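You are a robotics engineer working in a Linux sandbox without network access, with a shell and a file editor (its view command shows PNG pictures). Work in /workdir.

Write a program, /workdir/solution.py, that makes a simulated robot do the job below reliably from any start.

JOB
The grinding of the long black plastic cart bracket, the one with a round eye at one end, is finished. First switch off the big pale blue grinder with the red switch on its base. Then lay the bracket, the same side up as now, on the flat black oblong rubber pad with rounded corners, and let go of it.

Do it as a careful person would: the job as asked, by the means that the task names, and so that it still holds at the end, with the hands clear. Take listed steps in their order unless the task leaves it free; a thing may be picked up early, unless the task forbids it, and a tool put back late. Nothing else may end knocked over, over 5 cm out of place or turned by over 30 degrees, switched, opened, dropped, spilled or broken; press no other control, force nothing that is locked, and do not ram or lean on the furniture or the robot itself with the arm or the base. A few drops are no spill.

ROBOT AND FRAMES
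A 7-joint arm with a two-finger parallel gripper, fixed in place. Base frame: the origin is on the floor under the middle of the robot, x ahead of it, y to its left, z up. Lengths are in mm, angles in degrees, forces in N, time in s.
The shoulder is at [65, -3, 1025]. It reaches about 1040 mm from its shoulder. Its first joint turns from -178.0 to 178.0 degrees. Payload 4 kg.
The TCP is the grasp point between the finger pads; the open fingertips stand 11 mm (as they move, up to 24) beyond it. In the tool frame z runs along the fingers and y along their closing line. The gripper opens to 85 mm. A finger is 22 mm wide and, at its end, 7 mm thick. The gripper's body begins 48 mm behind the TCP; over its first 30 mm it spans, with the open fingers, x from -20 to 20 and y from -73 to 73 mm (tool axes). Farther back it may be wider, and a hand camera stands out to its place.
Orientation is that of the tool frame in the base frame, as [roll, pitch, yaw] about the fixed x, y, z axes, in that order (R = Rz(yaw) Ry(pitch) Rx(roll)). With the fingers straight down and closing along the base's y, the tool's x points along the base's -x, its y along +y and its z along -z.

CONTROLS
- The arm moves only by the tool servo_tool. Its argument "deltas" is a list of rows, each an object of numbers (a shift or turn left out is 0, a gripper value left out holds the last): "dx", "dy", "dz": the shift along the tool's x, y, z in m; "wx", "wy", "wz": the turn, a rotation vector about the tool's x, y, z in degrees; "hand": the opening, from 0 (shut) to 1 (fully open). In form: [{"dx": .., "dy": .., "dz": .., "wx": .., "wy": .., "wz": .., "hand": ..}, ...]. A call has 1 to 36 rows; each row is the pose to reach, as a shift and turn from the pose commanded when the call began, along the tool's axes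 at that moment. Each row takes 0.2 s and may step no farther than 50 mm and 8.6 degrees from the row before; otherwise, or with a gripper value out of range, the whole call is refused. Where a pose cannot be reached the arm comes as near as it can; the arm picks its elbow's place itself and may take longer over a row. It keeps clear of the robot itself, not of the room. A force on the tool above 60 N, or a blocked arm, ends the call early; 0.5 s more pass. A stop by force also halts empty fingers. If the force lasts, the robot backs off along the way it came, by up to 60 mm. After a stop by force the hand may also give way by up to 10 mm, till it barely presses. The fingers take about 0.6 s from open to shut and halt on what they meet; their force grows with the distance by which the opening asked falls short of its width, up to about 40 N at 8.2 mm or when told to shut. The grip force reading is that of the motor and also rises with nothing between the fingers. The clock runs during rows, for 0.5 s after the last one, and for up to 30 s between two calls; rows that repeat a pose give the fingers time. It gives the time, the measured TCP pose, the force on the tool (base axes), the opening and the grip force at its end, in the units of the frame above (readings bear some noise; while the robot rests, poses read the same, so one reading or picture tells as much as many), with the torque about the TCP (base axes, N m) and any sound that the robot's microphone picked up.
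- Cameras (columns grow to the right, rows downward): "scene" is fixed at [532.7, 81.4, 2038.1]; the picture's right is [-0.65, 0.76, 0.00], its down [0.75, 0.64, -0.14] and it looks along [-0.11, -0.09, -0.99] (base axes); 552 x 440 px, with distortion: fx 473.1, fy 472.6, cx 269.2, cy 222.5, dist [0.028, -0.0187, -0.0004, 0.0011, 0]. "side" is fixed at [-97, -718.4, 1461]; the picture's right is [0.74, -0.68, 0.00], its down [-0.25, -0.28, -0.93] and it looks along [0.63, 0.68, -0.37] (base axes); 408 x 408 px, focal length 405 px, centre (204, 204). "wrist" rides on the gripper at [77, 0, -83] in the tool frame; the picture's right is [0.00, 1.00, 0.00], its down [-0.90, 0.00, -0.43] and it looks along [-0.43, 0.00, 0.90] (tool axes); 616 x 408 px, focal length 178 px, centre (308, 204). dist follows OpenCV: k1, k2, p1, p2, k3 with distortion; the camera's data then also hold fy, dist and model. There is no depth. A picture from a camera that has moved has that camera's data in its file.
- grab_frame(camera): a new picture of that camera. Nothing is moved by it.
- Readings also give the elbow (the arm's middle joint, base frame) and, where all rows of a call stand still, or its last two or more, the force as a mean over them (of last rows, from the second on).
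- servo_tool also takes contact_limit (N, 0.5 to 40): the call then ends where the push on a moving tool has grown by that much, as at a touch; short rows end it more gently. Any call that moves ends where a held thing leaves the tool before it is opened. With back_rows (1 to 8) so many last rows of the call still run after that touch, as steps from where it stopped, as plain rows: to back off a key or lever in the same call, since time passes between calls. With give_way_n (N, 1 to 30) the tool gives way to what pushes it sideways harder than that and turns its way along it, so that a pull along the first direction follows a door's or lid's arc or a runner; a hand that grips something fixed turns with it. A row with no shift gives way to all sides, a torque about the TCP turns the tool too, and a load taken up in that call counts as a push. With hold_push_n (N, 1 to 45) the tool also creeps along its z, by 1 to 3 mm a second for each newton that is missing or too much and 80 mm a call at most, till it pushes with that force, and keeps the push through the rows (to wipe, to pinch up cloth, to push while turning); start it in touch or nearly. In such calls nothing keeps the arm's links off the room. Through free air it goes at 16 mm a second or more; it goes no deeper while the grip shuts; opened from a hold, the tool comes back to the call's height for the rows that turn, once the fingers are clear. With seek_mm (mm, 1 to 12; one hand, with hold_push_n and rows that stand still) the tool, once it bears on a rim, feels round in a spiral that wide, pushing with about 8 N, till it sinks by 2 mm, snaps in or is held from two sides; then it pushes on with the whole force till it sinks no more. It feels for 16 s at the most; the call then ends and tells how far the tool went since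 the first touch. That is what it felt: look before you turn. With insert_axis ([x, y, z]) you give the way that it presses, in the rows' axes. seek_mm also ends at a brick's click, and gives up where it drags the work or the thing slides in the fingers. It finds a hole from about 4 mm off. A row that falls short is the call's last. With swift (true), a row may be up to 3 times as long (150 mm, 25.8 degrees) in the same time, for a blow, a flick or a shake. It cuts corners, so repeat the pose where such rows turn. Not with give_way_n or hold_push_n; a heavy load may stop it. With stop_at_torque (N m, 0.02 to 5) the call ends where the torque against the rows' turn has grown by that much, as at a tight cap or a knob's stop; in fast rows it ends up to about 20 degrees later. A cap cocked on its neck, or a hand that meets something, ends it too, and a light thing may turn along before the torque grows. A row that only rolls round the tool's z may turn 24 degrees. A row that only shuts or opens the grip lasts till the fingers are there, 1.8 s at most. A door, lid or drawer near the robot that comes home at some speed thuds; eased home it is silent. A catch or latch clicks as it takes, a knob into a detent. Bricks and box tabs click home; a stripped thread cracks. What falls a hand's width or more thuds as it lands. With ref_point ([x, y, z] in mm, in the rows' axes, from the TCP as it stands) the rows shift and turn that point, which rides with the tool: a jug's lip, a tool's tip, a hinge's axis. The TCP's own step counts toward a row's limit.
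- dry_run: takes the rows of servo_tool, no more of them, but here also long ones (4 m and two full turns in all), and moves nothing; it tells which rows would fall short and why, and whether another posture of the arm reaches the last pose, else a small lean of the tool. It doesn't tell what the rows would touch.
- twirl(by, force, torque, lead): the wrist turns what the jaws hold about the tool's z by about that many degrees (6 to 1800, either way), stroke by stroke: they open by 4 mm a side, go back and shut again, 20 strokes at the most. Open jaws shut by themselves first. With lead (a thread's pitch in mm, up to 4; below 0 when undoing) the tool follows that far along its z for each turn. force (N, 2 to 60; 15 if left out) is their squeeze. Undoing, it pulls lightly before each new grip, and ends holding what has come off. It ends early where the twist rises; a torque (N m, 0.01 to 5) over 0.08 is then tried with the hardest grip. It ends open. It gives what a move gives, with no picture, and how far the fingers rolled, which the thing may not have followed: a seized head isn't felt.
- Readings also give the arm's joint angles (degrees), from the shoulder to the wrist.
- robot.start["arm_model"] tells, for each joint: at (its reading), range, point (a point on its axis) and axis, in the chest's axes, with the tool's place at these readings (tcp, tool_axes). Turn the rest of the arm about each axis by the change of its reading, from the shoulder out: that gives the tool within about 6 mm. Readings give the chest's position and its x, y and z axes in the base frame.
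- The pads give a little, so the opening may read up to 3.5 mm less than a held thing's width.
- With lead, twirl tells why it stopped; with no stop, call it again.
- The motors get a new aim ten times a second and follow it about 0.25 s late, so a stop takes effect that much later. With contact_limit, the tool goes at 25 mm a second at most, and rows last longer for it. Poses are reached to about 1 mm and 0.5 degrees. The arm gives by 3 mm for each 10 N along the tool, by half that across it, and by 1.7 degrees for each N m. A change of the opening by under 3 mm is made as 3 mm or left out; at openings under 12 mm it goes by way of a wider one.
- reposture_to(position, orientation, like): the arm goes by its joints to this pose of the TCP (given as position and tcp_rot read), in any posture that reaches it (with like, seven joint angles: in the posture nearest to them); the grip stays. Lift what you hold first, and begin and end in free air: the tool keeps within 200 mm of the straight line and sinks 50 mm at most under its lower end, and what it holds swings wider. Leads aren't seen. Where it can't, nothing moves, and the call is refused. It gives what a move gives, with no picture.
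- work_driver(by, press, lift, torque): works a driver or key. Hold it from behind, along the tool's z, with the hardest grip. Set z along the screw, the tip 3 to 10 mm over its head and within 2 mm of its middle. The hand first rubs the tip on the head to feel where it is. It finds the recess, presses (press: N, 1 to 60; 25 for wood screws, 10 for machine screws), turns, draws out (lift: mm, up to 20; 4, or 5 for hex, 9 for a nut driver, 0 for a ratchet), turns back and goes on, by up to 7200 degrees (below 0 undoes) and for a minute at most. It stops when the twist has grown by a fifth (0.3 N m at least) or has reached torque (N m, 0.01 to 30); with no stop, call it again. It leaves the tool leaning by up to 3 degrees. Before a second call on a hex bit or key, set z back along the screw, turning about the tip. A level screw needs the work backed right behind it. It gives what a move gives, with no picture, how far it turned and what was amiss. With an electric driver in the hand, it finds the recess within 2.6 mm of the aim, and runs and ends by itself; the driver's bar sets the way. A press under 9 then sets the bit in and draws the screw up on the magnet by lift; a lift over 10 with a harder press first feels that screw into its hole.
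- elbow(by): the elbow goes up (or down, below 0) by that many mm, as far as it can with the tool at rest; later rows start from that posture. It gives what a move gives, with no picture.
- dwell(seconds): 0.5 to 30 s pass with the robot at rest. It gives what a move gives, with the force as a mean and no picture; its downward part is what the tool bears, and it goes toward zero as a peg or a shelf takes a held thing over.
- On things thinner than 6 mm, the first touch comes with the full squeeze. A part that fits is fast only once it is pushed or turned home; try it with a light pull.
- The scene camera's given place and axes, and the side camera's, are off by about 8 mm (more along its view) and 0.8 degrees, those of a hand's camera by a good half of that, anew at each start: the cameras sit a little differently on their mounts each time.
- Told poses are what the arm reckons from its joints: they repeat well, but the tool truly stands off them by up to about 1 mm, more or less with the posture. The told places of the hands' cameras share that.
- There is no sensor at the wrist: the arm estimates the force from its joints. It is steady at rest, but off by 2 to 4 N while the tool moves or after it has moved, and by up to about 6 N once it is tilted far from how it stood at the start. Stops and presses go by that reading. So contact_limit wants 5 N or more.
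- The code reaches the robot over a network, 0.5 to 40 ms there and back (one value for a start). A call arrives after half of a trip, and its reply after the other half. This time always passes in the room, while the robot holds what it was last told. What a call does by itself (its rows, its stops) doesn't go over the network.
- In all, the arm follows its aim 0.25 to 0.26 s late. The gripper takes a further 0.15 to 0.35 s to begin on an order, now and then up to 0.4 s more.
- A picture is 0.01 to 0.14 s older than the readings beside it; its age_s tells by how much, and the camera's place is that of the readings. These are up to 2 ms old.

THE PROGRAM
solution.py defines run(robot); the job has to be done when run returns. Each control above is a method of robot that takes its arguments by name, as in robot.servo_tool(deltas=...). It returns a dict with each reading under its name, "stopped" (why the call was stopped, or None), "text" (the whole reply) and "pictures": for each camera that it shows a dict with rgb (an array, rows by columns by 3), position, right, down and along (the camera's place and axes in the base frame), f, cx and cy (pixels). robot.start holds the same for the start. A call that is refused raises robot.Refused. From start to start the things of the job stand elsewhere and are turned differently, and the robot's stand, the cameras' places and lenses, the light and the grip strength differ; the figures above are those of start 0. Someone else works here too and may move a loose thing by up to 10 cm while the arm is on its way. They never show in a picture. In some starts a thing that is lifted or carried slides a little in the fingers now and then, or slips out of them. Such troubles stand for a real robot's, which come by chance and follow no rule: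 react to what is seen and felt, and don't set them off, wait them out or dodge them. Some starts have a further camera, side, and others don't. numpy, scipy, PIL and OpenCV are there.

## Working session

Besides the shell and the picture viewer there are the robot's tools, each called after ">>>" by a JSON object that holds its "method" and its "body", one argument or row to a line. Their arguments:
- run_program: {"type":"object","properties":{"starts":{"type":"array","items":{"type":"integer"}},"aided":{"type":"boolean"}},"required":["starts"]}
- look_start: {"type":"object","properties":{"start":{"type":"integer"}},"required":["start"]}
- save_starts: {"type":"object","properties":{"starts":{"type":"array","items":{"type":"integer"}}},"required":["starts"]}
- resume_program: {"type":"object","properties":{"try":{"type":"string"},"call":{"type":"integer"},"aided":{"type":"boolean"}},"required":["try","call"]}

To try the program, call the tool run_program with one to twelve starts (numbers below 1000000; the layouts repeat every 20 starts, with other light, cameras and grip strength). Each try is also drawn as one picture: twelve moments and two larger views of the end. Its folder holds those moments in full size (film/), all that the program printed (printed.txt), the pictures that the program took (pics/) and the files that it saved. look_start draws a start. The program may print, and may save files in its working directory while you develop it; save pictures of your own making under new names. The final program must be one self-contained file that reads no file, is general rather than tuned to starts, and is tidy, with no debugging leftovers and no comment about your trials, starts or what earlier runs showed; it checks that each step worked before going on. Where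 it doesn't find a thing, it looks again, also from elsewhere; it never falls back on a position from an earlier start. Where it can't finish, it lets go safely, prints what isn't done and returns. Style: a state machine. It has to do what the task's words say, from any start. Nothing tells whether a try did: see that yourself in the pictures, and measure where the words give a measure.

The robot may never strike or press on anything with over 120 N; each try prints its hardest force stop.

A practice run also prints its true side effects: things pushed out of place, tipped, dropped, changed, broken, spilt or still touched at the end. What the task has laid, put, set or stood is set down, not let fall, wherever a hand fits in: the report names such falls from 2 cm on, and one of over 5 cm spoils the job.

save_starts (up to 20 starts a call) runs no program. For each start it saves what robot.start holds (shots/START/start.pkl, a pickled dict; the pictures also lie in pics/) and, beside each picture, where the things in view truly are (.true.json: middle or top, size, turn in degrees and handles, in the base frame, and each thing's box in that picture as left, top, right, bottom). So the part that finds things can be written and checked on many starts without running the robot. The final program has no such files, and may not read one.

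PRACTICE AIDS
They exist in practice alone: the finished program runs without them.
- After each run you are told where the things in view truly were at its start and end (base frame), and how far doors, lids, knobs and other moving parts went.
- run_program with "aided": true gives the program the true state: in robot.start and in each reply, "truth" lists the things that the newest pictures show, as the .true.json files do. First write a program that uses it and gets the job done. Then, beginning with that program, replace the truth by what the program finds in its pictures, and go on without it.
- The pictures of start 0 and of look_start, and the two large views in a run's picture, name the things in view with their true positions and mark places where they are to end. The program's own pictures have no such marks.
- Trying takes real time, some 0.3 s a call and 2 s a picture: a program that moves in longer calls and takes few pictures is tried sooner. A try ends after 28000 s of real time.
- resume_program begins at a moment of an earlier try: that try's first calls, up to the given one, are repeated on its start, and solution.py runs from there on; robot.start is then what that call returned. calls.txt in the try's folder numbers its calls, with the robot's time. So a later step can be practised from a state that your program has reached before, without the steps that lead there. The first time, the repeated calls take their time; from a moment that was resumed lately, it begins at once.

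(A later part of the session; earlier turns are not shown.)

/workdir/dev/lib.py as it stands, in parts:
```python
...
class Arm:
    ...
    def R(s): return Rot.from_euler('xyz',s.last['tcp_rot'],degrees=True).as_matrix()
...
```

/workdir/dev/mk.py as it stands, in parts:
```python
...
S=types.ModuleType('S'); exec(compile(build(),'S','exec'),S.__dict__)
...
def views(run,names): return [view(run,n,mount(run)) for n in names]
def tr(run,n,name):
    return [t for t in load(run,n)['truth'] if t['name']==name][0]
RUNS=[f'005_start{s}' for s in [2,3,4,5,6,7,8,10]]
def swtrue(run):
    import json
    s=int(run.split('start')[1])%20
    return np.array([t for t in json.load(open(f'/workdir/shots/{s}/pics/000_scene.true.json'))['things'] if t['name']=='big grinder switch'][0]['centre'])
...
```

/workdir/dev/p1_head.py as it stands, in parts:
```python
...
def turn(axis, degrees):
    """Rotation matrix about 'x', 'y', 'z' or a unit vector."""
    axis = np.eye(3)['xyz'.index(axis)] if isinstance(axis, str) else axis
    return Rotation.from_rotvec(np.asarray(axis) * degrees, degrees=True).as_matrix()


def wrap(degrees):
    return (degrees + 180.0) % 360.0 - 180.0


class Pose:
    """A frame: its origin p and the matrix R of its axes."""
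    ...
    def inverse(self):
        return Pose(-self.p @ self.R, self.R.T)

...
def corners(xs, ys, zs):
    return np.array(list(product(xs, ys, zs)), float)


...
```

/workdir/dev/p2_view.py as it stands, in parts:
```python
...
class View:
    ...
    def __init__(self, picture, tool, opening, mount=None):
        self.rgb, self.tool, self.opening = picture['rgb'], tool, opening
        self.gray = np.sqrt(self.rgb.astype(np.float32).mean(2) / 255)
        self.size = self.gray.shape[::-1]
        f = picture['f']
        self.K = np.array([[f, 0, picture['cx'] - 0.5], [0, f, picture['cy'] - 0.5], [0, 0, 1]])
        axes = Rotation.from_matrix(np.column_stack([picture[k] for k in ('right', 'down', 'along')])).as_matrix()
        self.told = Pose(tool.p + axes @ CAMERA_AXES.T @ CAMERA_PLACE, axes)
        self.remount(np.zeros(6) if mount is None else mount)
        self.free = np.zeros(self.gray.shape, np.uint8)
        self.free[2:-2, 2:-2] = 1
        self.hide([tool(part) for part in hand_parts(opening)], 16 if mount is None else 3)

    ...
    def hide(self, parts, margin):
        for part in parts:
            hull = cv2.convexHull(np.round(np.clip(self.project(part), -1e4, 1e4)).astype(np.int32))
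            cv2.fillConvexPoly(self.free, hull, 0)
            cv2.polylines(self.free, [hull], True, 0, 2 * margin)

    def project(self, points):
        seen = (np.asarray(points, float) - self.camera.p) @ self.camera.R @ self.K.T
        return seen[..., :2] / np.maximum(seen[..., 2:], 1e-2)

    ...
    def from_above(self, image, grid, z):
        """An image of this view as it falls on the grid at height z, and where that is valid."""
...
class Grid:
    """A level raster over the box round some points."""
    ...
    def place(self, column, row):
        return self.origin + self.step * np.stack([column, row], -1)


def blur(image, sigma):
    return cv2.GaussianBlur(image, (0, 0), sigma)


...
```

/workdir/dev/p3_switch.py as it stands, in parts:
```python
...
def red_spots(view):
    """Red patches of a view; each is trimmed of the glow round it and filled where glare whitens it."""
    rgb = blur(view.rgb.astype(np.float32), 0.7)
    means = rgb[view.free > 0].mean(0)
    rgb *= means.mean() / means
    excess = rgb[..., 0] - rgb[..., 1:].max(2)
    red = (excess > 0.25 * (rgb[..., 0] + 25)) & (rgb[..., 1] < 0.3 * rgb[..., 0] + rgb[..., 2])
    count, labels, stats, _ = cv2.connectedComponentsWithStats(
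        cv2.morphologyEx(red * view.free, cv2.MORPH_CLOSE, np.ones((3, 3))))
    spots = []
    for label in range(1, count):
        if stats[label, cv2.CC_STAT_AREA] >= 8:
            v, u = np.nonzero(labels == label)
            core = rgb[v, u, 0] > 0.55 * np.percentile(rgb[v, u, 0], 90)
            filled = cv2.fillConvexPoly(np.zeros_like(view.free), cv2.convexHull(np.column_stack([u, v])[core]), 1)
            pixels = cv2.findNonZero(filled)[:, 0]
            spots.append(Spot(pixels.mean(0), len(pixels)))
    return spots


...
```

View /workdir/pics/a.png

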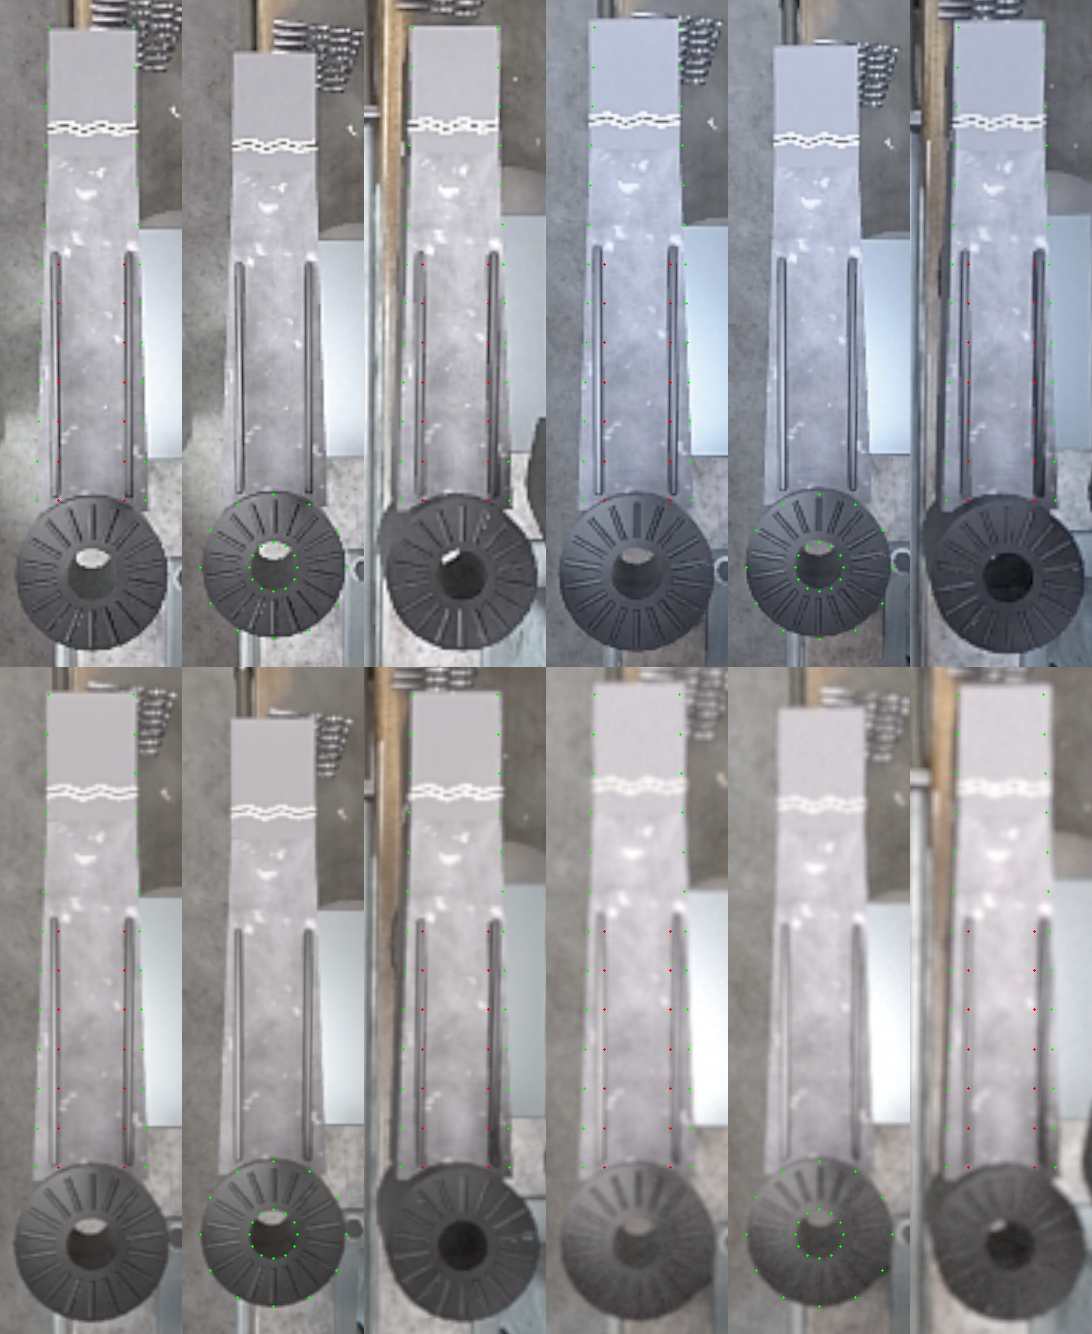

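View /workdir/pics/b.png

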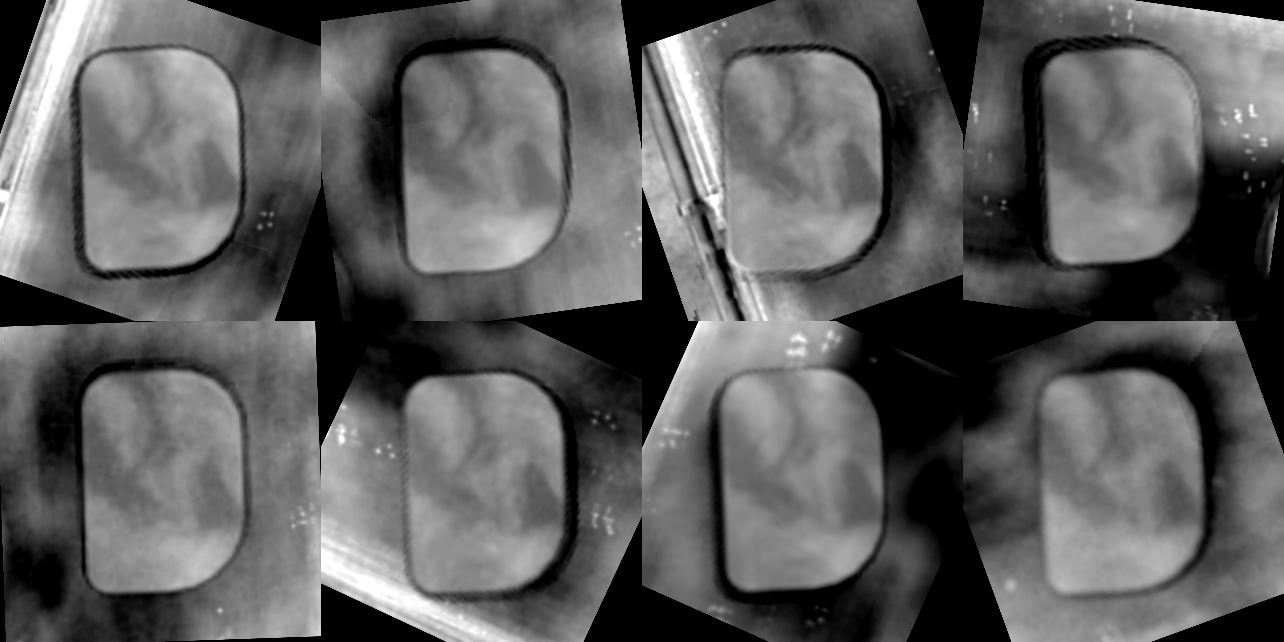

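```bash
cd /workdir/dev; cat > p4_outline.py <<'E'


# ---------------------------------------------------------------- finding things by their outlines

Outline = namedtuple('Outline', 'points normals signed')
Match = namedtuple('Match', 'pose score')


def line(start, end, z):
    """Edge samples as rows of point and normal; the normal is to the right of the way."""
    way = np.subtract(end, start)
    count = int(np.linalg.norm(way) / 5) + 1
    normal = np.array([way[1], -way[0]]) / np.linalg.norm(way)
    return [(*(start + way * (i + 0.5) / count), z, *normal, 0) for i in range(count)]


def arc(middle, radius, start, end, z):
    count = int(np.radians(end - start) * radius / 5) + 1
    angles = np.radians(start + (end - start) * (np.arange(count) + 0.5) / count)
    return [(middle[0] + radius * c, middle[1] + radius * s, z, c, s, 0) for c, s in zip(np.cos(angles), np.sin(angles))]


def outline(edges, signed):
    rows = np.concatenate(edges)
    return Outline(rows[:, :3], rows[:, 3:], signed)


# The bracket's frame: the origin in the middle of its underside, x towards the eye, z up.
BRACKET = outline([line((-101, 14), (-101, -14), 28), line((-101, -14), (55, -18), 28), line((55, 18), (-101, 14), 28),
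                   arc((77, 0), 24, 0, 360, 38), arc((77, 0), 8, 0, 360, 38)], signed=False)
BRACKET_PARTS = [corners((-101, 55), (-18, 18), (0, 33)), corners((53, 101), (-24, 24), (0, 38))]

# The pad's frame: the origin in the middle of its top, which looks lighter than its rim.
PAD_THICKNESS = 16.0
PAD = outline([line((40, -20), (40, 20), 0), arc((4, 20), 36, 0, 90, 0), line((4, 56), (-25, 56), 0),
               arc((-25, 41), 15, 90, 180, 0), line((-40, 41), (-40, -41), 0), arc((-25, -41), 15, 180, 270, 0),
               line((-25, -56), (4, -56), 0), arc((4, -20), 36, 270, 360, 0)], signed=True)


def slopes(image):
    return np.dstack([cv2.Scharr(image, cv2.CV_32F, 1, 0), cv2.Scharr(image, cv2.CV_32F, 0, 1)]) / 32


def edge_score(slope, normal, signed):
    """Up to 1 where the brightness changes clearly and along the normal alone."""
    across = slope[..., 0] * normal[..., 0] + slope[..., 1] * normal[..., 1]
    along = slope[..., 0] * normal[..., 1] - slope[..., 1] * normal[..., 0]
    return across * (-np.abs(across) if signed else across) / (across ** 2 + 3 * along ** 2 + 0.005 ** 2)


def sweep(views, shape, area, z, yaws, count=4):
    """The best few level poses of an outline at height z over the box round area, found on a raster."""
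    grid = Grid(area, np.linalg.norm(shape.points[:, :2], axis=1).max() + 6)
    border = int((np.min(area, axis=0)[0] - grid.origin[0]) / grid.step)
    ways = np.float32([turn('z', 15 * i)[:2, 0] for i in range(24)])
    fields = {}
    for level in set(shape.points[:, 2]):
        total, seen = 0, 0
        for view in views:
            flat, valid = view.from_above(view.gray, grid, z + level)
            slope = slopes(blur(flat, 0.7))
            total, seen = total + np.array([edge_score(slope, way, shape.signed) * valid for way in ways]), seen + valid
        fields[level] = total / np.maximum(seen, 1), np.minimum(seen, 1)
    columns, rows = np.array(grid.size) - 2 * border
    best, best_yaw = np.full((rows, columns), -1.0), np.zeros((rows, columns))
    for yaw in yaws:
        points, normals = shape.points @ turn('z', yaw).T, shape.normals @ turn('z', yaw).T
        bins = np.round(np.degrees(np.arctan2(normals[:, 1], normals[:, 0])) / 15).astype(int)
        total, seen = np.zeros((2, rows, columns), np.float32)
        for (u, v), level, way in zip(border + np.round(points[:, :2] / grid.step).astype(int), shape.points[:, 2], bins):
            total += fields[level][0][way, v:v + rows, u:u + columns]
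            seen += fields[level][1][v:v + rows, u:u + columns]
        score = total / np.maximum(seen, 0.7 * len(points))
        best_yaw[score > best] = yaw
        best = np.maximum(best, score)
    v, u = np.nonzero(best == cv2.dilate(best, np.ones((9, 9))))
    return [Pose([*grid.place(u[i] + border, v[i] + border), z], turn('z', best_yaw[v[i], u[i]]))
            for i in np.argsort(-best[v, u])[:count]]


def refine(views, shape, pose, steps):
    """Fit an outline in the pictures. Steps are the first tries along and about its axes; 0 holds one fast."""
    steps = np.array(steps, float)

    def moved(change):
        full = np.zeros(6)
        full[steps > 0] = change * steps[steps > 0]
        return pose * Pose(full[:3], Rotation.from_rotvec(full[3:], degrees=True).as_matrix())

    def score(change, fields):
        there = moved(change)
        points, tangents = there(shape.points), np.cross(UP, shape.normals) @ there.R.T
        total, seen = 0.0, 0.0
        for view, field in zip(views, fields):
            pixels = view.project(points)
            way = view.project(points + tangents) - pixels
            normal = way[:, ::-1] * (-1, 1) / (np.linalg.norm(way, axis=1, keepdims=True) + 1e-9)
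            sample = cv2.remap(field, pixels[None].astype(np.float32), None, cv2.INTER_LINEAR)[0]
            total += edge_score(sample, normal, shape.signed) @ sample[:, 2]
            seen += sample[:, 2].sum()
        return total / max(seen, 0.5 * len(points) * len(views))

    change = np.zeros(np.count_nonzero(steps))
    for sigma, size in ((1.5, 1.0), (0.7, 0.4)):
        fields = [np.dstack([slopes(blur(view.gray, sigma)), view.free]).astype(np.float32) for view in views]
        simplex = change + size * np.vstack([np.zeros(len(change)), np.eye(len(change))])
        fit = minimize(lambda c: -score(c, fields), change, method='Nelder-Mead',
                       options=dict(initial_simplex=simplex, xatol=0.05, fatol=1e-3, maxfev=150))
        change = fit.x
    return Match(moved(change), -fit.fun)


def locate(views, shape, area, levels, yaws=range(0, 360, 4), steps=(2, 2, 0, 0, 0, 2)):
    """The best match of a level outline with its origin over the box round area, at one of the levels."""
    guesses = [guess for z in levels for guess in sweep(views, shape, area, z, yaws)]
    return max((refine(views, shape, guess, steps) for guess in guesses), key=lambda match: match.score)
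E
cat > t5.py <<'E'
from mk import *
import time
for run in RUNS:
    sw=swtrue(run); print(run)
    for names,obj in [(['p0','p1','p2','p3'],'p'),(['p1','p3'],'p'),(['b0','b1','b2'],'b'),(['b2','b3'],'b'),(['b4'],'b'),(['e1','e2'],'e')]:
        V=views(run,names); t0=time.time()
        if obj=='p':
            t=tr(run,names[-1],'rubber pad'); c=np.array(t['centre'])+[0,0,8]
            G=S.sweep(V,S.PAD,[sw+[-60,-800,0],sw+[350,-250,0]],916,range(0,360,5)); sh=S.PAD; st=(2,2,0,0,0,2); ty=t['yaw']
        else:
            try: t=tr(run,names[-1],'cracked cart bracket')
            except IndexError: continue
            c=np.array(t['centre'])-[0,0,19]; ty=t['yaw']+180; sh=S.BRACKET
            G=S.sweep(V,S.BRACKET,[c+[-120,-120,0],c+[120,120,0]],c[2]+2,range(0,360,3)); st=(2,2,3,0,0,1.5)
        t1=time.time()
        M=sorted([S.refine(V,sh,g,st) for g in G],key=lambda m:-m.score)
        m=M[0]; oth=[x.score for x in M if np.linalg.norm(x.pose.p-m.pose.p)>10]
        print('  ',names,(m.pose.p-c).round(1),round(S.wrap(m.pose.yaw-ty),1),round(m.score,2),'next',round(max(oth+[0]),2),'t %.2f %.2f'%(t1-t0,time.time()-t1))
E
python3 t5.py
```

```text
005_start2
   ['p0', 'p1', 'p2', 'p3'] [327.8 201.1   0. ] -62.7 0.48 next 0.44 t 0.93 0.62
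   ['p1', 'p3'] [311.9 157.4   0. ] 110.9 0.48 next 0.45 t 0.84 0.33
   ['b0', 'b1', 'b2'] [ 0.2  0.4 -0.5] -0.3 0.92 next 0.72 t 0.72 0.63
   ['b2', 'b3'] [ 0.2  0.7 -1. ] -0.2 0.92 next 0.73 t 0.58 0.21
   ['b4'] [0.3 0.3 0.1] -0.0 0.91 next 0.71 t 0.46 0.16
   ['e1', 'e2'] [ 0.6 -0.3  0.1] 0.2 0.94 next 0.69 t 0.35 0.21
005_start3
   ['p0', 'p1', 'p2', 'p3'] [-0.1 -0.4  0. ] -1.9 0.75 next 0.39 t 0.58 0.33
   ['p1', 'p3'] [ 0.2 -0.7  0. ] -2.5 0.63 next 0.46 t 0.39 0.17
   ['b0', 'b1', 'b2'] [-0.6 -1.6  0.9] -0.3 0.91 next 0.69 t 0.34 0.31
   ['b2', 'b3'] [-0.7 -0.7  0.9] -0.2 0.93 next 0.69 t 0.67 0.23
   ['b4'] [-0.8 -1.3  0.5] -0.3 0.9 next 0.67 t 0.27 0.16
   ['e1', 'e2'] [-1.4 -0.3  0.7] 0.5 0.94 next 0.69 t 0.44 0.21
005_start4
   ['p0', 'p1', 'p2', 'p3'] [331.7 161.1   0. ] 86.7 0.48 next 0.43 t 0.88 0.36
   ['p1', 'p3'] [330.3 118.1   0. ] 77.0 0.45 next 0.42 t 0.51 0.24
   ['b0', 'b1', 'b2'] [ 0.5  0.6 -1.6] 0.0 0.9 next 0.72 t 0.67 0.31
   ['b2', 'b3'] [ 0.2  0.4 -1.3] -0.2 0.92 next 0.78 t 0.46 0.29
   ['b4'] [ 0.  -0.7 -1.3] -0.1 0.88 next 0.67 t 0.28 0.13
   ['e1', 'e2'] [ 0.3  0.3 -1.3] -0.2 0.92 next 0.65 t 0.37 0.23
005_start5
   ['p0', 'p1', 'p2', 'p3'] [294.8 245.9   0. ] 17.9 0.45 next 0.43 t 0.42 0.29
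   ['p1', 'p3'] [ 1.2 -0.9  0. ] -3.8 0.53 next 0.49 t 0.61 0.15
   ['b0', 'b1', 'b2'] [-0.1 -0.7 -6.5] -0.6 0.91 next 0.68 t 0.43 0.31
   ['b2', 'b3'] [ 0.1 -0.4 -7.2] -0.4 0.92 next 0.72 t 0.31 0.21
   ['b4'] [-0.3 -0.  -7. ] -0.4 0.89 next 0.65 t 0.28 0.12
   ['e1', 'e2'] [ 0.6 -3.5 -6.6] -0.7 0.85 next 0.68 t 0.60 0.47
005_start6
   ['p0', 'p1', 'p2', 'p3'] [-1.1 -0.   0. ] -0.7 0.83 next 0.49 t 0.72 0.50
   ['p1', 'p3'] [-0.9 -0.1  0. ] -0.9 0.77 next 0.44 t 0.60 0.36
   ['b0', 'b1', 'b2'] [-0.4 -0.2  0.1] 0.2 0.91 next 0.7 t 0.73 0.58
   ['b2', 'b3'] [ 0.2 -0.2 -1. ] -0.3 0.92 next 0.69 t 0.65 0.23
   ['b4'] [-0.4 -1.2 -0.3] -0.0 0.92 next 0.67 t 0.24 0.11
   ['e1', 'e2'] [-1.4  0.5 -0.2] -0.6 0.83 next 0.67 t 0.78 0.52
005_start7
   ['p0', 'p1', 'p2', 'p3'] [315.8 234.6   0. ] -142.7 0.45 next 0.39 t 0.62 0.37
   ['p1', 'p3'] [301.2 185.7   0. ] 30.7 0.46 next 0.44 t 0.39 0.19
   ['b0', 'b1', 'b2'] [ 0.1  1.4 -3. ] 0.2 0.91 next 0.72 t 0.34 0.31
   ['b2', 'b3'] [ 0.1  1.4 -2.9] -0.1 0.93 next 0.76 t 0.30 0.22
   ['b4'] [-0.1  0.5 -2. ] 0.2 0.92 next 0.67 t 0.49 0.28
   ['e1', 'e2'] [ 0.8  1.7 -2.4] 0.2 0.9 next 0.68 t 0.70 0.33
005_start8
   ['p0', 'p1', 'p2', 'p3'] [-0.2 -0.8  0. ] -0.9 0.75 next 0.44 t 0.86 0.62
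   ['p1', 'p3'] [ 0.  -0.5  0. ] -1.1 0.69 next 0.49 t 0.66 0.34
   ['b0', 'b1', 'b2'] [-0.6  0.4  0.2] 0.2 0.91 next 0.72 t 0.72 0.72
   ['b2', 'b3'] [ 0.3  0.3 -0.8] -0.1 0.93 next 0.7 t 0.58 0.36
   ['b4'] [ 0.1 -0.2 -0.2] -0.0 0.9 next 0.67 t 0.64 0.30
   ['e1', 'e2'] [0.4 0.7 0.5] -0.1 0.92 next 0.7 t 0.62 0.45
005_start10
   ['p0', 'p1', 'p2', 'p3'] [ 1.  -0.2  0. ] -1.2 0.78 next 0.48 t 0.95 0.73
   ['p1', 'p3'] [ 0.9 -0.4  0. ] -1.8 0.76 next 0.49 t 0.77 0.35
   ['b0', 'b1', 'b2'] [ 0.5 -0.5  1.2] 0.1 0.89 next 0.73 t 0.73 0.52
   ['b2', 'b3'] [ 0.6 -0.5  1.4] 0.0 0.9 next 0.71 t 0.67 0.41
   ['b4'] [ 0.  -0.2  2. ] 0.1 0.88 next 0.67 t 0.57 0.26
   ['e1', 'e2'] [ 0.5 -0.7  2.4] 0.6 0.91 next 0.68 t 0.41 0.20
```

```bash
cd /workdir/dev; cat > t6.py <<'E'
from mk import *
rows=[]
for run in RUNS:
    t=tr(run,'p1','rubber pad'); c=np.array(t['centre'],float)
    g=S.Grid(c,90,1.0); ims=[]
    for v in views(run,['p0','p1','p2','p3','g4','g5','e2']):
        im,ok=v.from_above(v.rgb,g,916); ims.append(np.clip((im[:,:,::-1]/255.)**0.8*255*1.8,0,255).astype(np.uint8))
    rows.append(np.hstack(ims))
cv2.imwrite('/workdir/pics/b.png',np.vstack(rows))
E
python3 t6.py
```

```text
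(no output)
```

View /workdir/pics/b.png

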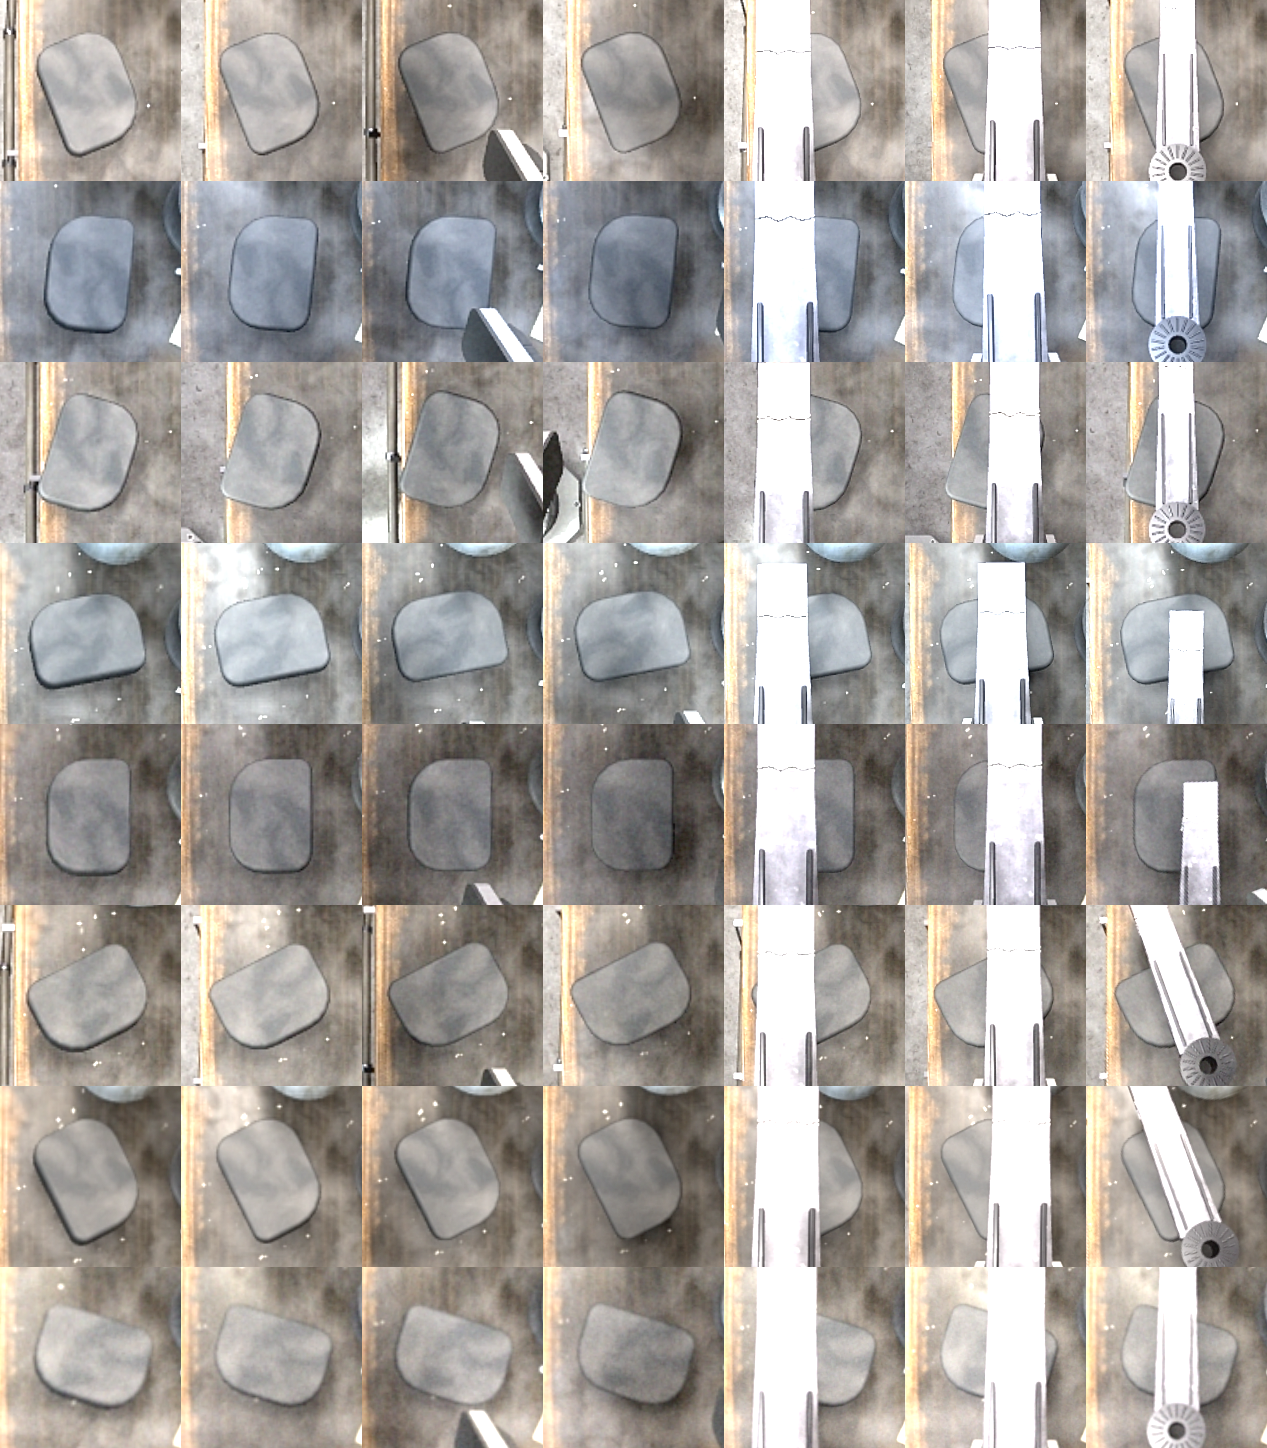

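```bash
cd /workdir/dev; cat > t7.py <<'E'
from mk import *
import time
def prep(v,er,kc):
    rgb=np.sqrt(v.rgb.astype(np.float32)/255); g=rgb.mean(2)
    if er==2: g=cv2.erode(g,np.array([[0,1,0],[1,1,1],[0,1,0]],np.uint8))
    if er==3: g=cv2.erode(g,np.ones((3,3)))
    if er==4: g=g-2*cv2.morphologyEx(S.blur(g,0.5),cv2.MORPH_BLACKHAT,np.ones((5,5)))
    if kc:
        m=rgb[v.free>0].mean(0); n=rgb*m.mean()/m
        g=g+kc*S.blur(n[...,2]-n[...,0],1.0)
    v.gray=g
for er,kc in [(0,0),(0,1),(2,0),(3,0),(3,1),(3,2),(2,1)]:
  res=[]
  for run in RUNS:
    sw=swtrue(run)
    for names in (['p0','p1','p2','p3'],['p1','p3']):
        V=views(run,names)
        for v in V: prep(v,er,kc)
        t=tr(run,names[-1],'rubber pad'); c=np.array(t['centre'])+[0,0,8]
        G=S.sweep(V,S.PAD,[sw+[-60,-800,0],sw+[350,-250,0]],916,range(0,360,6))
        rank=[i for i,g in enumerate(G) if np.linalg.norm(g.p-c)<8]
        M=[S.refine(V,S.PAD,g,(2,2,0,0,0,2)) for g in G[:3]]
        tru=S.refine(V,S.PAD,S.Pose(c,S.turn('z',t['yaw']-2)),(1,1,0,0,0,1)).score
        oth=max([x.score for x in M if np.linalg.norm(x.pose.p-c)>10])
        res.append((rank[0] if rank else 9,tru,oth))
  res=np.array(res); print(er,kc,res[:,0].astype(int),'true',res[:,1].min().round(2),res[:,1].mean().round(2),'false',res[:,2].max().round(2),res[:,2].mean().round(2))
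E
python3 t7.py
```

```text
0 0 [9 9 0 3 9 9 9 9 0 0 3 9 0 0 0 0] true 0.33 0.61 false 0.49 0.46
0 1 [9 9 0 0 9 2 1 3 0 0 0 1 0 0 0 0] true 0.59 0.71 false 0.51 0.46
2 0 [9 9 2 3 9 9 9 9 1 9 9 9 0 2 0 9] true 0.37 0.54 false 0.52 0.47
3 0 [9 9 2 9 9 9 9 9 2 9 9 9 1 9 1 9] true 0.33 0.51 false 0.52 0.48
3 1 [9 9 1 3 3 9 3 9 0 3 9 9 0 1 0 0] true 0.5 0.63 false 0.52 0.48
3 2 [3 9 0 2 1 0 1 9 0 0 0 1 0 0 0 0] true 0.57 0.71 false 0.52 0.48
2 1 [9 9 0 3 2 3 2 9 0 3 2 9 0 0 0 0] true 0.52 0.64 false 0.51 0.47
```

```bash
cd /workdir/dev; cat > t8.py <<'E'
from mk import *
rows=[]
for run in ['005_start2','005_start4','005_start7']:
    t=tr(run,'p1','rubber pad'); c=np.array(t['centre'],float)+[0,0,8]
    P=S.Pose(c,S.turn('z',t['yaw']-2)); ims=[]
    for v in views(run,['p0','p1','p3']):
        q=v.project(c); u,w=np.round(q).astype(int)
        im=cv2.resize(v.gray[w-50:w+50,u-50:u+50],None,fx=5,fy=5,interpolation=cv2.INTER_NEAREST)
        im=np.clip(128+(im-np.median(im))*900,0,255).astype(np.uint8); im=cv2.cvtColor(im,cv2.COLOR_GRAY2BGR)
        for p in v.project(P(S.PAD.points)): cv2.circle(im,tuple(map(int,(p-[u-50,w-50]+0.5)*5)),1,(0,255,0),-1)
        ims.append(im)
    rows.append(np.hstack(ims))
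cv2.imwrite('/workdir/pics/b.png',np.vstack(rows))
E
python3 t8.py
```

```text
(no output)
```

View /workdir/pics/b.png

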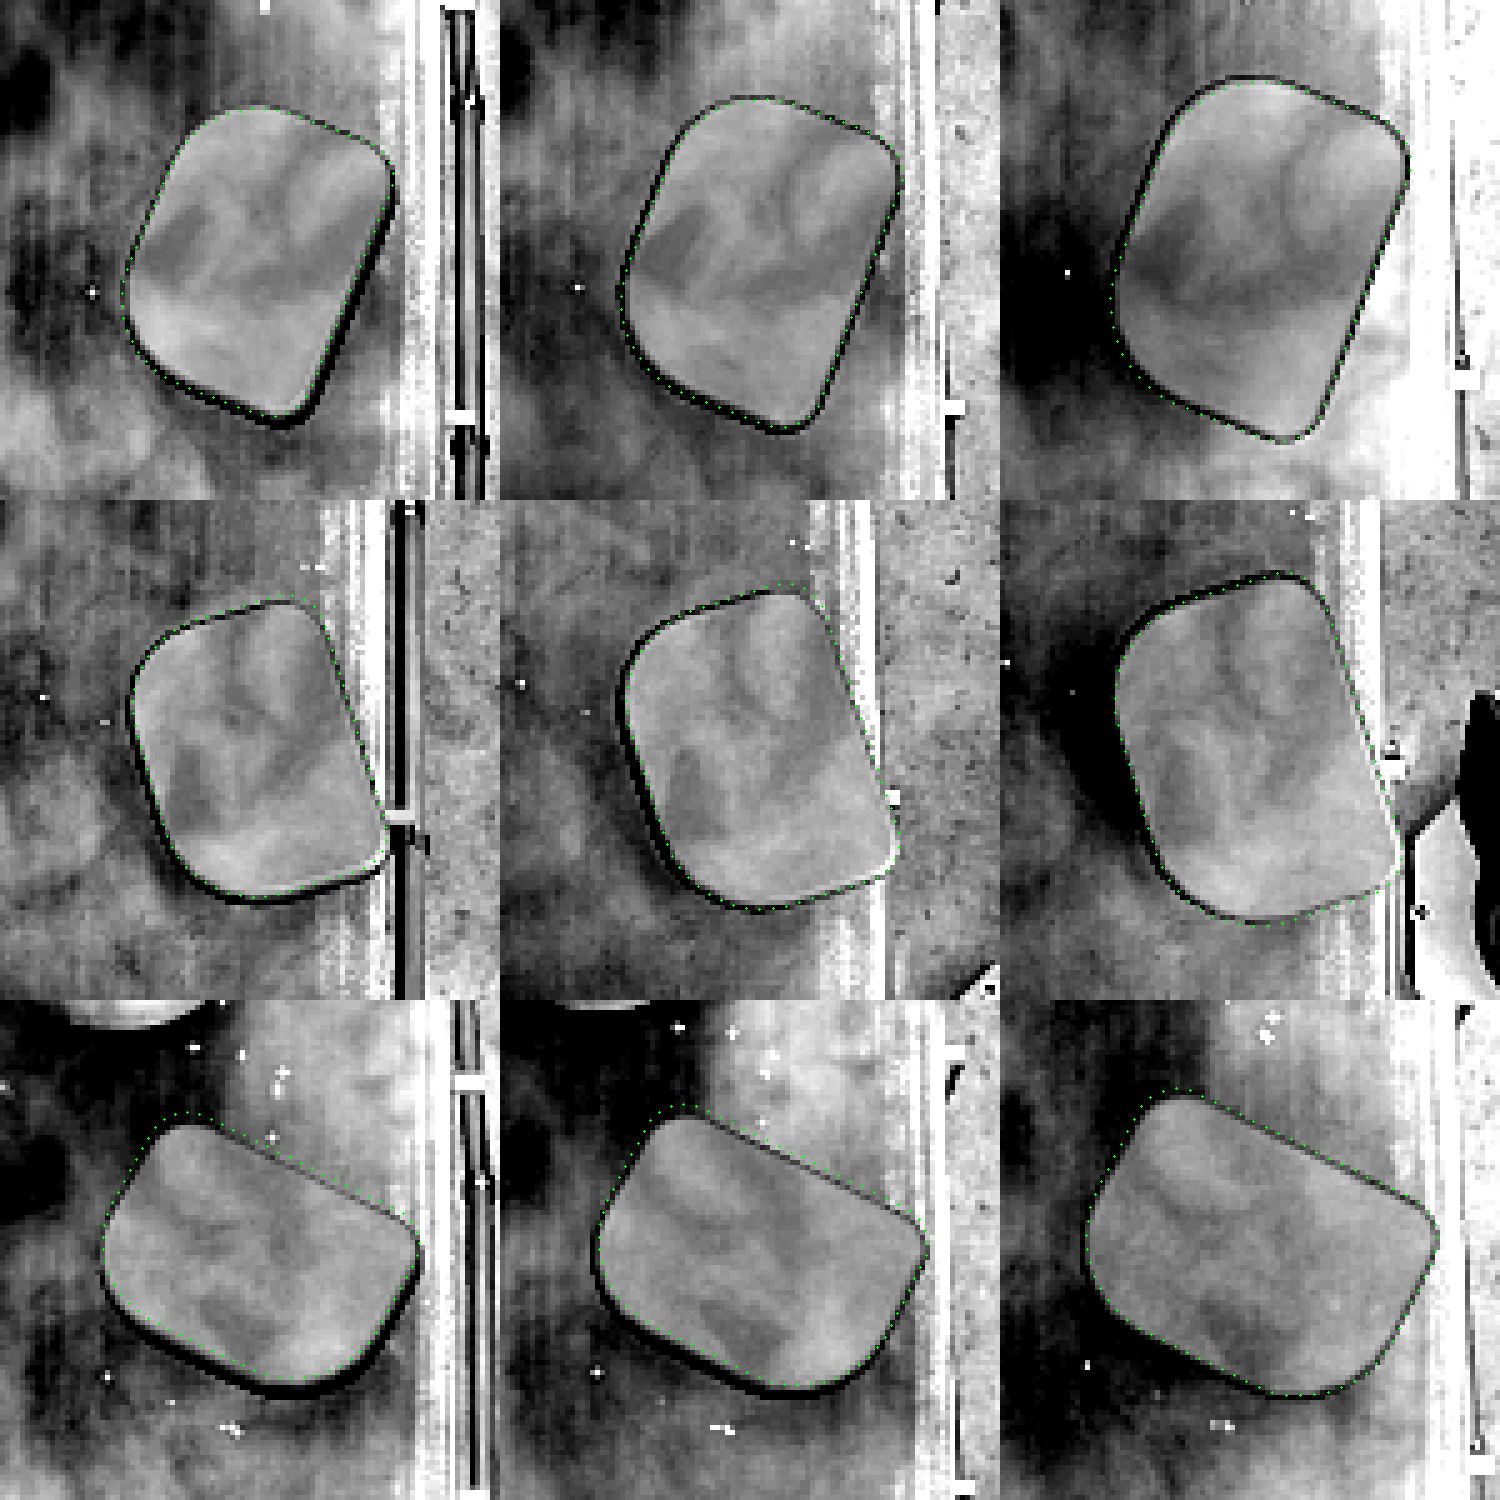

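```bash
cd /workdir/dev; cat > t7.py <<'E'
from mk import *
import time
def prep(v,kc):
    rgb=np.sqrt(v.rgb.astype(np.float32)/255); g=rgb.mean(2)
    if kc:
        m=rgb[v.free>0].mean(0); n=rgb*m.mean()/m
        g=g+kc*S.blur(n[...,2]-n[...,0],0.8)
    v.gray=g
for sh,kc in [(2,0),(3,0),(1,1),(2,1),(3,1),(2,2),(2,3)]:
  res=[]; PAD=S.Outline(S.PAD.points-sh*S.PAD.normals,S.PAD.normals,True)
  for run in RUNS:
    sw=swtrue(run)
    for names in (['p0','p1','p2','p3'],['p1','p3']):
        V=views(run,names)
        for v in V: prep(v,kc)
        t=tr(run,names[-1],'rubber pad'); c=np.array(t['centre'])+[0,0,8]
        G=S.sweep(V,PAD,[sw+[-60,-800,0],sw+[350,-250,0]],916,range(0,360,6))
        rank=[i for i,g in enumerate(G) if np.linalg.norm(g.p-c)<8]
        M=[S.refine(V,PAD,g,(2,2,0,0,0,2)) for g in G[:3]]
        tru=S.refine(V,PAD,S.Pose(c,S.turn('z',t['yaw']-2)),(1,1,0,0,0,1)).score
        oth=max([x.score for x in M if np.linalg.norm(x.pose.p-c)>10])
        res.append((rank[0] if rank else 9,tru,oth))
  res=np.array(res); print(sh,kc,res[:,0].astype(int),'true',res[:,1].min().round(2),res[:,1].mean().round(2),'false',res[:,2].max().round(2),res[:,2].mean().round(2))
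E
python3 t7.py
```

```text
2 0 [0 0 0 0 0 0 0 0 0 0 0 0 0 0 0 0] true 0.64 0.84 false 0.6 0.44
3 0 [0 0 0 0 3 1 0 0 0 0 0 0 0 0 0 0] true 0.61 0.75 false 0.5 0.42
1 1 [0 0 0 0 0 0 0 0 0 0 0 0 0 0 0 0] true 0.69 0.85 false 0.49 0.44
2 1 [0 0 0 0 0 0 0 0 0 0 0 0 0 0 0 0] true 0.81 0.89 false 0.48 0.42
3 1 [0 0 0 0 0 0 0 0 0 0 0 0 0 0 0 0] true 0.7 0.8 false 0.51 0.41
2 2 [0 0 0 0 0 0 0 0 0 0 0 0 0 0 0 0] true 0.86 0.91 false 0.56 0.42
2 3 [0 0 0 0 0 0 0 0 0 0 0 0 0 0 0 0] true 0.88 0.91 false 0.63 0.46
```

```bash
cd /workdir/dev; python3 - <<'E'
s=open('p2_view.py').read()
s=s.replace("""        self.gray = np.sqrt(self.rgb.astype(np.float32).mean(2) / 255)
""","""        light = np.sqrt(self.rgb.astype(np.float32) / 255)
        self.gray = light.mean(2)
        self.tinted = self.gray + 1.5 * blur(light[..., 2] - light[..., 0], 0.8)
""")
open('p2_view.py','w').write(s)
s=open('p3_switch.py').read()
s=s.replace('rgb[v, u, 0] > 0.55 * np.percentile(rgb[v, u, 0], 90)','excess[v, u] > 0.55 * np.percentile(excess[v, u], 95)')
open('p3_switch.py','w').write(s)
s=open('p4_outline.py').read()
s=s.replace('view.gray','view.tinted')
a=s.index("PAD = outline"); b=s.index("def slopes")
s=s[:a]+'''PAD = outline([line((38, -20), (38, 20), 0), arc((4, 20), 34, 0, 90, 0), line((4, 54), (-25, 54), 0),
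               arc((-25, 41), 13, 90, 180, 0), line((-38, 41), (-38, -41), 0), arc((-25, -41), 13, 180, 270, 0),
               line((-25, -54), (4, -54), 0), arc((4, -20), 34, 270, 360, 0)], signed=True)


'''+s[b:]
s=s.replace("which looks lighter than its rim","which looks lighter and bluer than its rim")
open('p4_outline.py','w').write(s)
E
cat > t9.py <<'E'
from mk import *
import time
H=S.turn('x',-30)@S.turn('z',90)@np.diag([-1.,1,-1])
nom=S.Pose([0,24,28],H).inverse()*S.Pose([0,0,0],S.turn('z',90))
for run in RUNS:
    print(run); held=nom
    for n in ['g0','g1','g2','g3','g4','g5','g6']:
        v=views(run,[n])[0]; t0=time.time()
        free=v.free.copy()
        m=max((S.refine([v],S.BRACKET,v.tool*held*S.Pose([24,0,28])*S.Pose([0,0,0],S.turn('y',p))*S.Pose([-24,0,-28]),(3,1,2,0,2,0.5)) for p in (-5,0,5)),key=lambda m:m.score)
        t=tr(run,n,'cracked cart bracket'); held=v.tool.inverse()*m.pose
        d=nom.inverse()*held
        s='%s score %.2f err %s tilt %.1f/%s rel %s %s t%.2f'%(n,m.score,(m.pose([0,0,19])-t['centre']).round(1),m.pose.tilt,t['tilt'],d([24,0,28])-[24,0,28],S.Rotation.from_matrix(d.R).as_rotvec(degrees=True).round(1),time.time()-t0)
        if n>='g3':
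            v.hide([m.pose(p) for p in S.BRACKET_PARTS],3)
            t=tr(run,'p1','rubber pad'); c=np.array(t['centre'])+[0,0,8]
            G=S.sweep([v],S.PAD,[c-110,c+110],916,range(0,360,6))
            M=sorted([S.refine([v],S.PAD,g,(2,2,0,0,0,2)) for g in G],key=lambda m:-m.score)
            oth=max([x.score for x in M if np.linalg.norm(x.pose.p-c)>10]+[0])
            s+='  pad %s %.2f oth %.2f'%((M[0].pose.p-c).round(),M[0].score,oth)
        if n in('g0','g3','g4','g5','g6'): print('  ',s)
E
python3 t9.py
```

```text
005_start2
   g0 score 0.95 err [ 0.3 -4.5  0.1] tilt 2.6/0 rel [-5.59  0.2   0.25] [-0.  -2.7  0.2] t0.37
   g3 score 0.97 err [ 0.1 -4.9  3.2] tilt 7.2/2 rel [-5.29 -0.33  3.1 ] [ 0.1 -7.1 -0.4] t0.35  pad [ 1. -0.  0.] 0.92 oth 0.70
   g4 score 0.98 err [ 0.6 -5.6  2.6] tilt 6.0/2 rel [-4.88 -0.51  1.51] [ 0.1 -5.9 -0.5] t0.20  pad [ 0. -2.  0.] 0.83 oth 0.46
   g5 score 0.98 err [ 0.4 -5.4  3. ] tilt 6.4/2 rel [-5.08 -0.53  1.91] [ 0.1 -6.3 -0.5] t0.11  pad [-0.  0.  0.] 0.83 oth 0.53
   g6 score 0.96 err [-0.2 -3.4  0.2] tilt 5.4/3 rel [-0.16  0.09 -3.52] [ 0.1 -5.7  0.1] t0.31  pad [ 1. -0.  0.] 0.75 oth 0.40
005_start3
   g0 score 0.96 err [-1.3 -1.9  2.7] tilt 1.8/0 rel [-2.04  0.29  2.75] [ 0.  -1.8 -0.6] t0.15
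   g3 score 0.96 err [-1.  -2.1  2.8] tilt 1.8/0 rel [-2.07  0.25  3.04] [ 0.  -1.6 -0.5] t0.13  pad [ 2. -2.  0.] 0.97 oth 0.56
   g4 score 0.95 err [-1.1 -1.3  3.3] tilt 1.7/0 rel [-2.04  0.23  2.91] [ 0.  -1.7 -0.6] t0.13  pad [1. 0. 0.] 0.91 oth 0.49
   g5 score 0.97 err [-1.2 -2.   3.4] tilt 1.5/0 rel [-2.14  0.21  2.96] [ 0.  -1.7 -0.5] t0.23  pad [81. 27.  0.] 0.66 oth 0.66
   g6 score 0.93 err [-0.9 -2.1  2.6] tilt 1.7/0 rel [-2.04  0.35  2.86] [ 0.  -1.5 -0.3] t0.33  pad [86. 48.  0.] 0.57 oth 0.57
005_start4
   g0 score 0.93 err [-1.   3.9 -7.1] tilt 6.9/0 rel [  4.47   1.88 -10.66] [0.  6.8 0.7] t0.29
   g3 score 0.97 err [-1.2  4.3 -7.8] tilt 7.5/0 rel [  5.01   1.56 -11.44] [-0.   7.6  0.5] t0.15  pad [   3. -111.    0.] 0.57 oth 0.57
   g4 score 0.95 err [-1.3  3.6 -6.7] tilt 4.2/2 rel [  5.31   1.92 -12.06] [-0.   4.4  0.5] t0.18  pad [1. 1. 0.] 0.87 oth 0.45
   g5 score 0.95 err [-1.8  3.8 -5.8] tilt 4.6/2 rel [  5.78   2.29 -11.45] [0.  4.4 0.7] t0.26  pad [-0.  3.  0.] 0.74 oth 0.57
   g6 score 0.97 err [-1.5 -0.9 -8.2] tilt 2.8/2 rel [  0.97   2.04 -13.09] [0.  2.8 1. ] t0.27  pad [   2. -106.    0.] 0.46 oth 0.46
005_start5
   g0 score 0.95 err [ 0.3 -2.3 -3. ] tilt 2.9/0 rel [-2.86 -0.22 -1.54] [ 0.  -2.9 -0.2] t0.20
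   g3 score 0.95 err [ 0.4 -4.3 -6.1] tilt 5.1/2 rel [-2.77 -0.23 -6.11] [ 0.  -5.2 -0.8] t0.24  pad [-3.  7.  0.] 0.94 oth 0.45
   g4 score 0.95 err [ 0.6 -5.6 -2.6] tilt 10.1/4 rel [ 0.48 -0.57 -6.29] [ -0.  -10.1  -0.7] t0.11  pad [-1.  2.  0.] 0.90 oth 0.62
   g5 score 0.94 err [ 0.1 -6.3 -2.3] tilt 10.5/4 rel [ 0.16 -0.67 -5.74] [ -0.  -10.6  -0.7] t0.38  pad [-0.  1.  0.] 0.73 oth 0.57
   g6 score 0.96 err [ 0.2 -5.2 -4.3] tilt 8.7/4 rel [ 1.26 -0.97 -8.02] [ 0.  -8.8 -1. ] t0.19  pad [1. 1. 0.] 0.74 oth 0.65
005_start6
   g0 score 0.93 err [-0.6 -2.1  2.9] tilt 2.5/0 rel [-2.5   0.61  3.87] [ 0.  -2.6  0.2] t0.13
   g3 score 0.90 err [-1.4 -1.   2. ] tilt 1.3/0 rel [-1.48  0.94  1.99] [-0.  -1.5  0.3] t0.14  pad [0. 1. 0.] 0.94 oth 0.64
   g4 score 0.96 err [-1.  -5.2 -0.4] tilt 2.6/0 rel [-5.28  1.05  0.79] [-0.  -2.6  0.3] t0.16  pad [ 0. -1.  0.] 0.91 oth 0.64
   g5 score 0.96 err [-1.6 -5.3 -0.1] tilt 2.7/0 rel [-5.22  0.93  0.64] [-0.  -2.7  0.4] t0.17  pad [90. 75.  0.] 0.64 oth 0.64
   g6 score 0.96 err [-1.1 -4.7 -0.6] tilt 3.0/2 rel [-4.75  0.85 -0.04] [-0.  -2.1  0.2] t0.13  pad [-3.  2.  0.] 0.72 oth 0.62
005_start7
   g0 score 0.95 err [ 0.5 -3.5 -1.1] tilt 3.5/0 rel [-4.51 -0.09  0.97] [ 0.  -3.5 -0.2] t0.30
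   g3 score 0.98 err [ 0.5 -4.2  0.6] tilt 4.5/0 rel [-5.38 -0.44  2.83] [ 0.  -4.3 -0.4] t0.16  pad [1. 4. 0.] 0.95 oth 0.54
   g4 score 0.98 err [ 0.5 -4.4  0.7] tilt 4.3/0 rel [-5.5  -0.16  2.82] [ 0.  -4.4 -0.3] t0.24  pad [2. 4. 0.] 0.86 oth 0.74
   g5 score 0.97 err [ 0.5 -3.5  0.4] tilt 4.5/0 rel [-5.39 -0.29  2.97] [ 0.  -4.5 -0.3] t0.28  pad [0. 3. 0.] 0.74 oth 0.67
   g6 score 0.96 err [-1.  -3.4  0.4] tilt 4.6/0 rel [-5.54 -0.3   2.88] [ 0.  -4.5 -0.4] t0.30  pad [1. 1. 0.] 0.86 oth 0.49
005_start8
   g0 score 0.88 err [ 0.6  0.4 -0.1] tilt 0.8/0 rel [ 0.98 -0.02 -0.7 ] [0.  0.9 0.6] t0.33
   g3 score 0.93 err [-0.1 -3.   4.5] tilt 4.0/0 rel [-3.25  0.08  5.45] [ 0.  -3.6  0.7] t0.23  pad [ 1. -1.  0.] 0.87 oth 0.48
   g4 score 0.90 err [ 0.5 -3.   4.4] tilt 3.2/0 rel [-3.07  0.22  5.32] [ 0.  -3.5  0.8] t0.32  pad [ 2. -3.  0.] 0.74 oth 0.68
   g5 score 0.85 err [ 0.4 -2.3  3.5] tilt 3.4/0 rel [-2.7  -0.19  4.54] [ 0.  -3.4  0.5] t0.16  pad [-1.  0.  0.] 0.78 oth 0.57
   g6 score 0.90 err [-1.5 -3.7  6.1] tilt 7.5/3 rel [-2.25  0.11  4.13] [ 0.1 -7.3  0.3] t0.21  pad [-39. -31.   0.] 0.55 oth 0.55
005_start10
   g0 score 0.93 err [ 0.1 -0.3  1.9] tilt 0.4/0 rel [-0.11 -0.12  1.71] [-0.   0.2  0.5] t0.25
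   g3 score 0.92 err [0.  0.1 2.9] tilt 0.7/1 rel [-0.45 -0.22  2.79] [-0.   0.3  0.3] t0.33  pad [ 2. -1.  0.] 0.82 oth 0.72
   g4 score 0.93 err [-0.1 -0.2  2.2] tilt 1.2/0 rel [-0.08 -0.42  1.67] [-0.   1.3  0.2] t0.23  pad [2. 0. 0.] 0.79 oth 0.50
   g5 score 0.94 err [-0.   0.1  2. ] tilt 1.2/0 rel [ 0.01 -0.59  0.81] [-0.   1.   0.1] t0.13  pad [ 1. -0.  0.] 0.77 oth 0.68
   g6 score 0.94 err [-0.1 -4.3  2.6] tilt 2.9/0 rel [-5.13 -0.56  3.72] [-0.  -2.8  0.2] t0.16  pad [-0. -1.  0.] 0.83 oth 0.54
```

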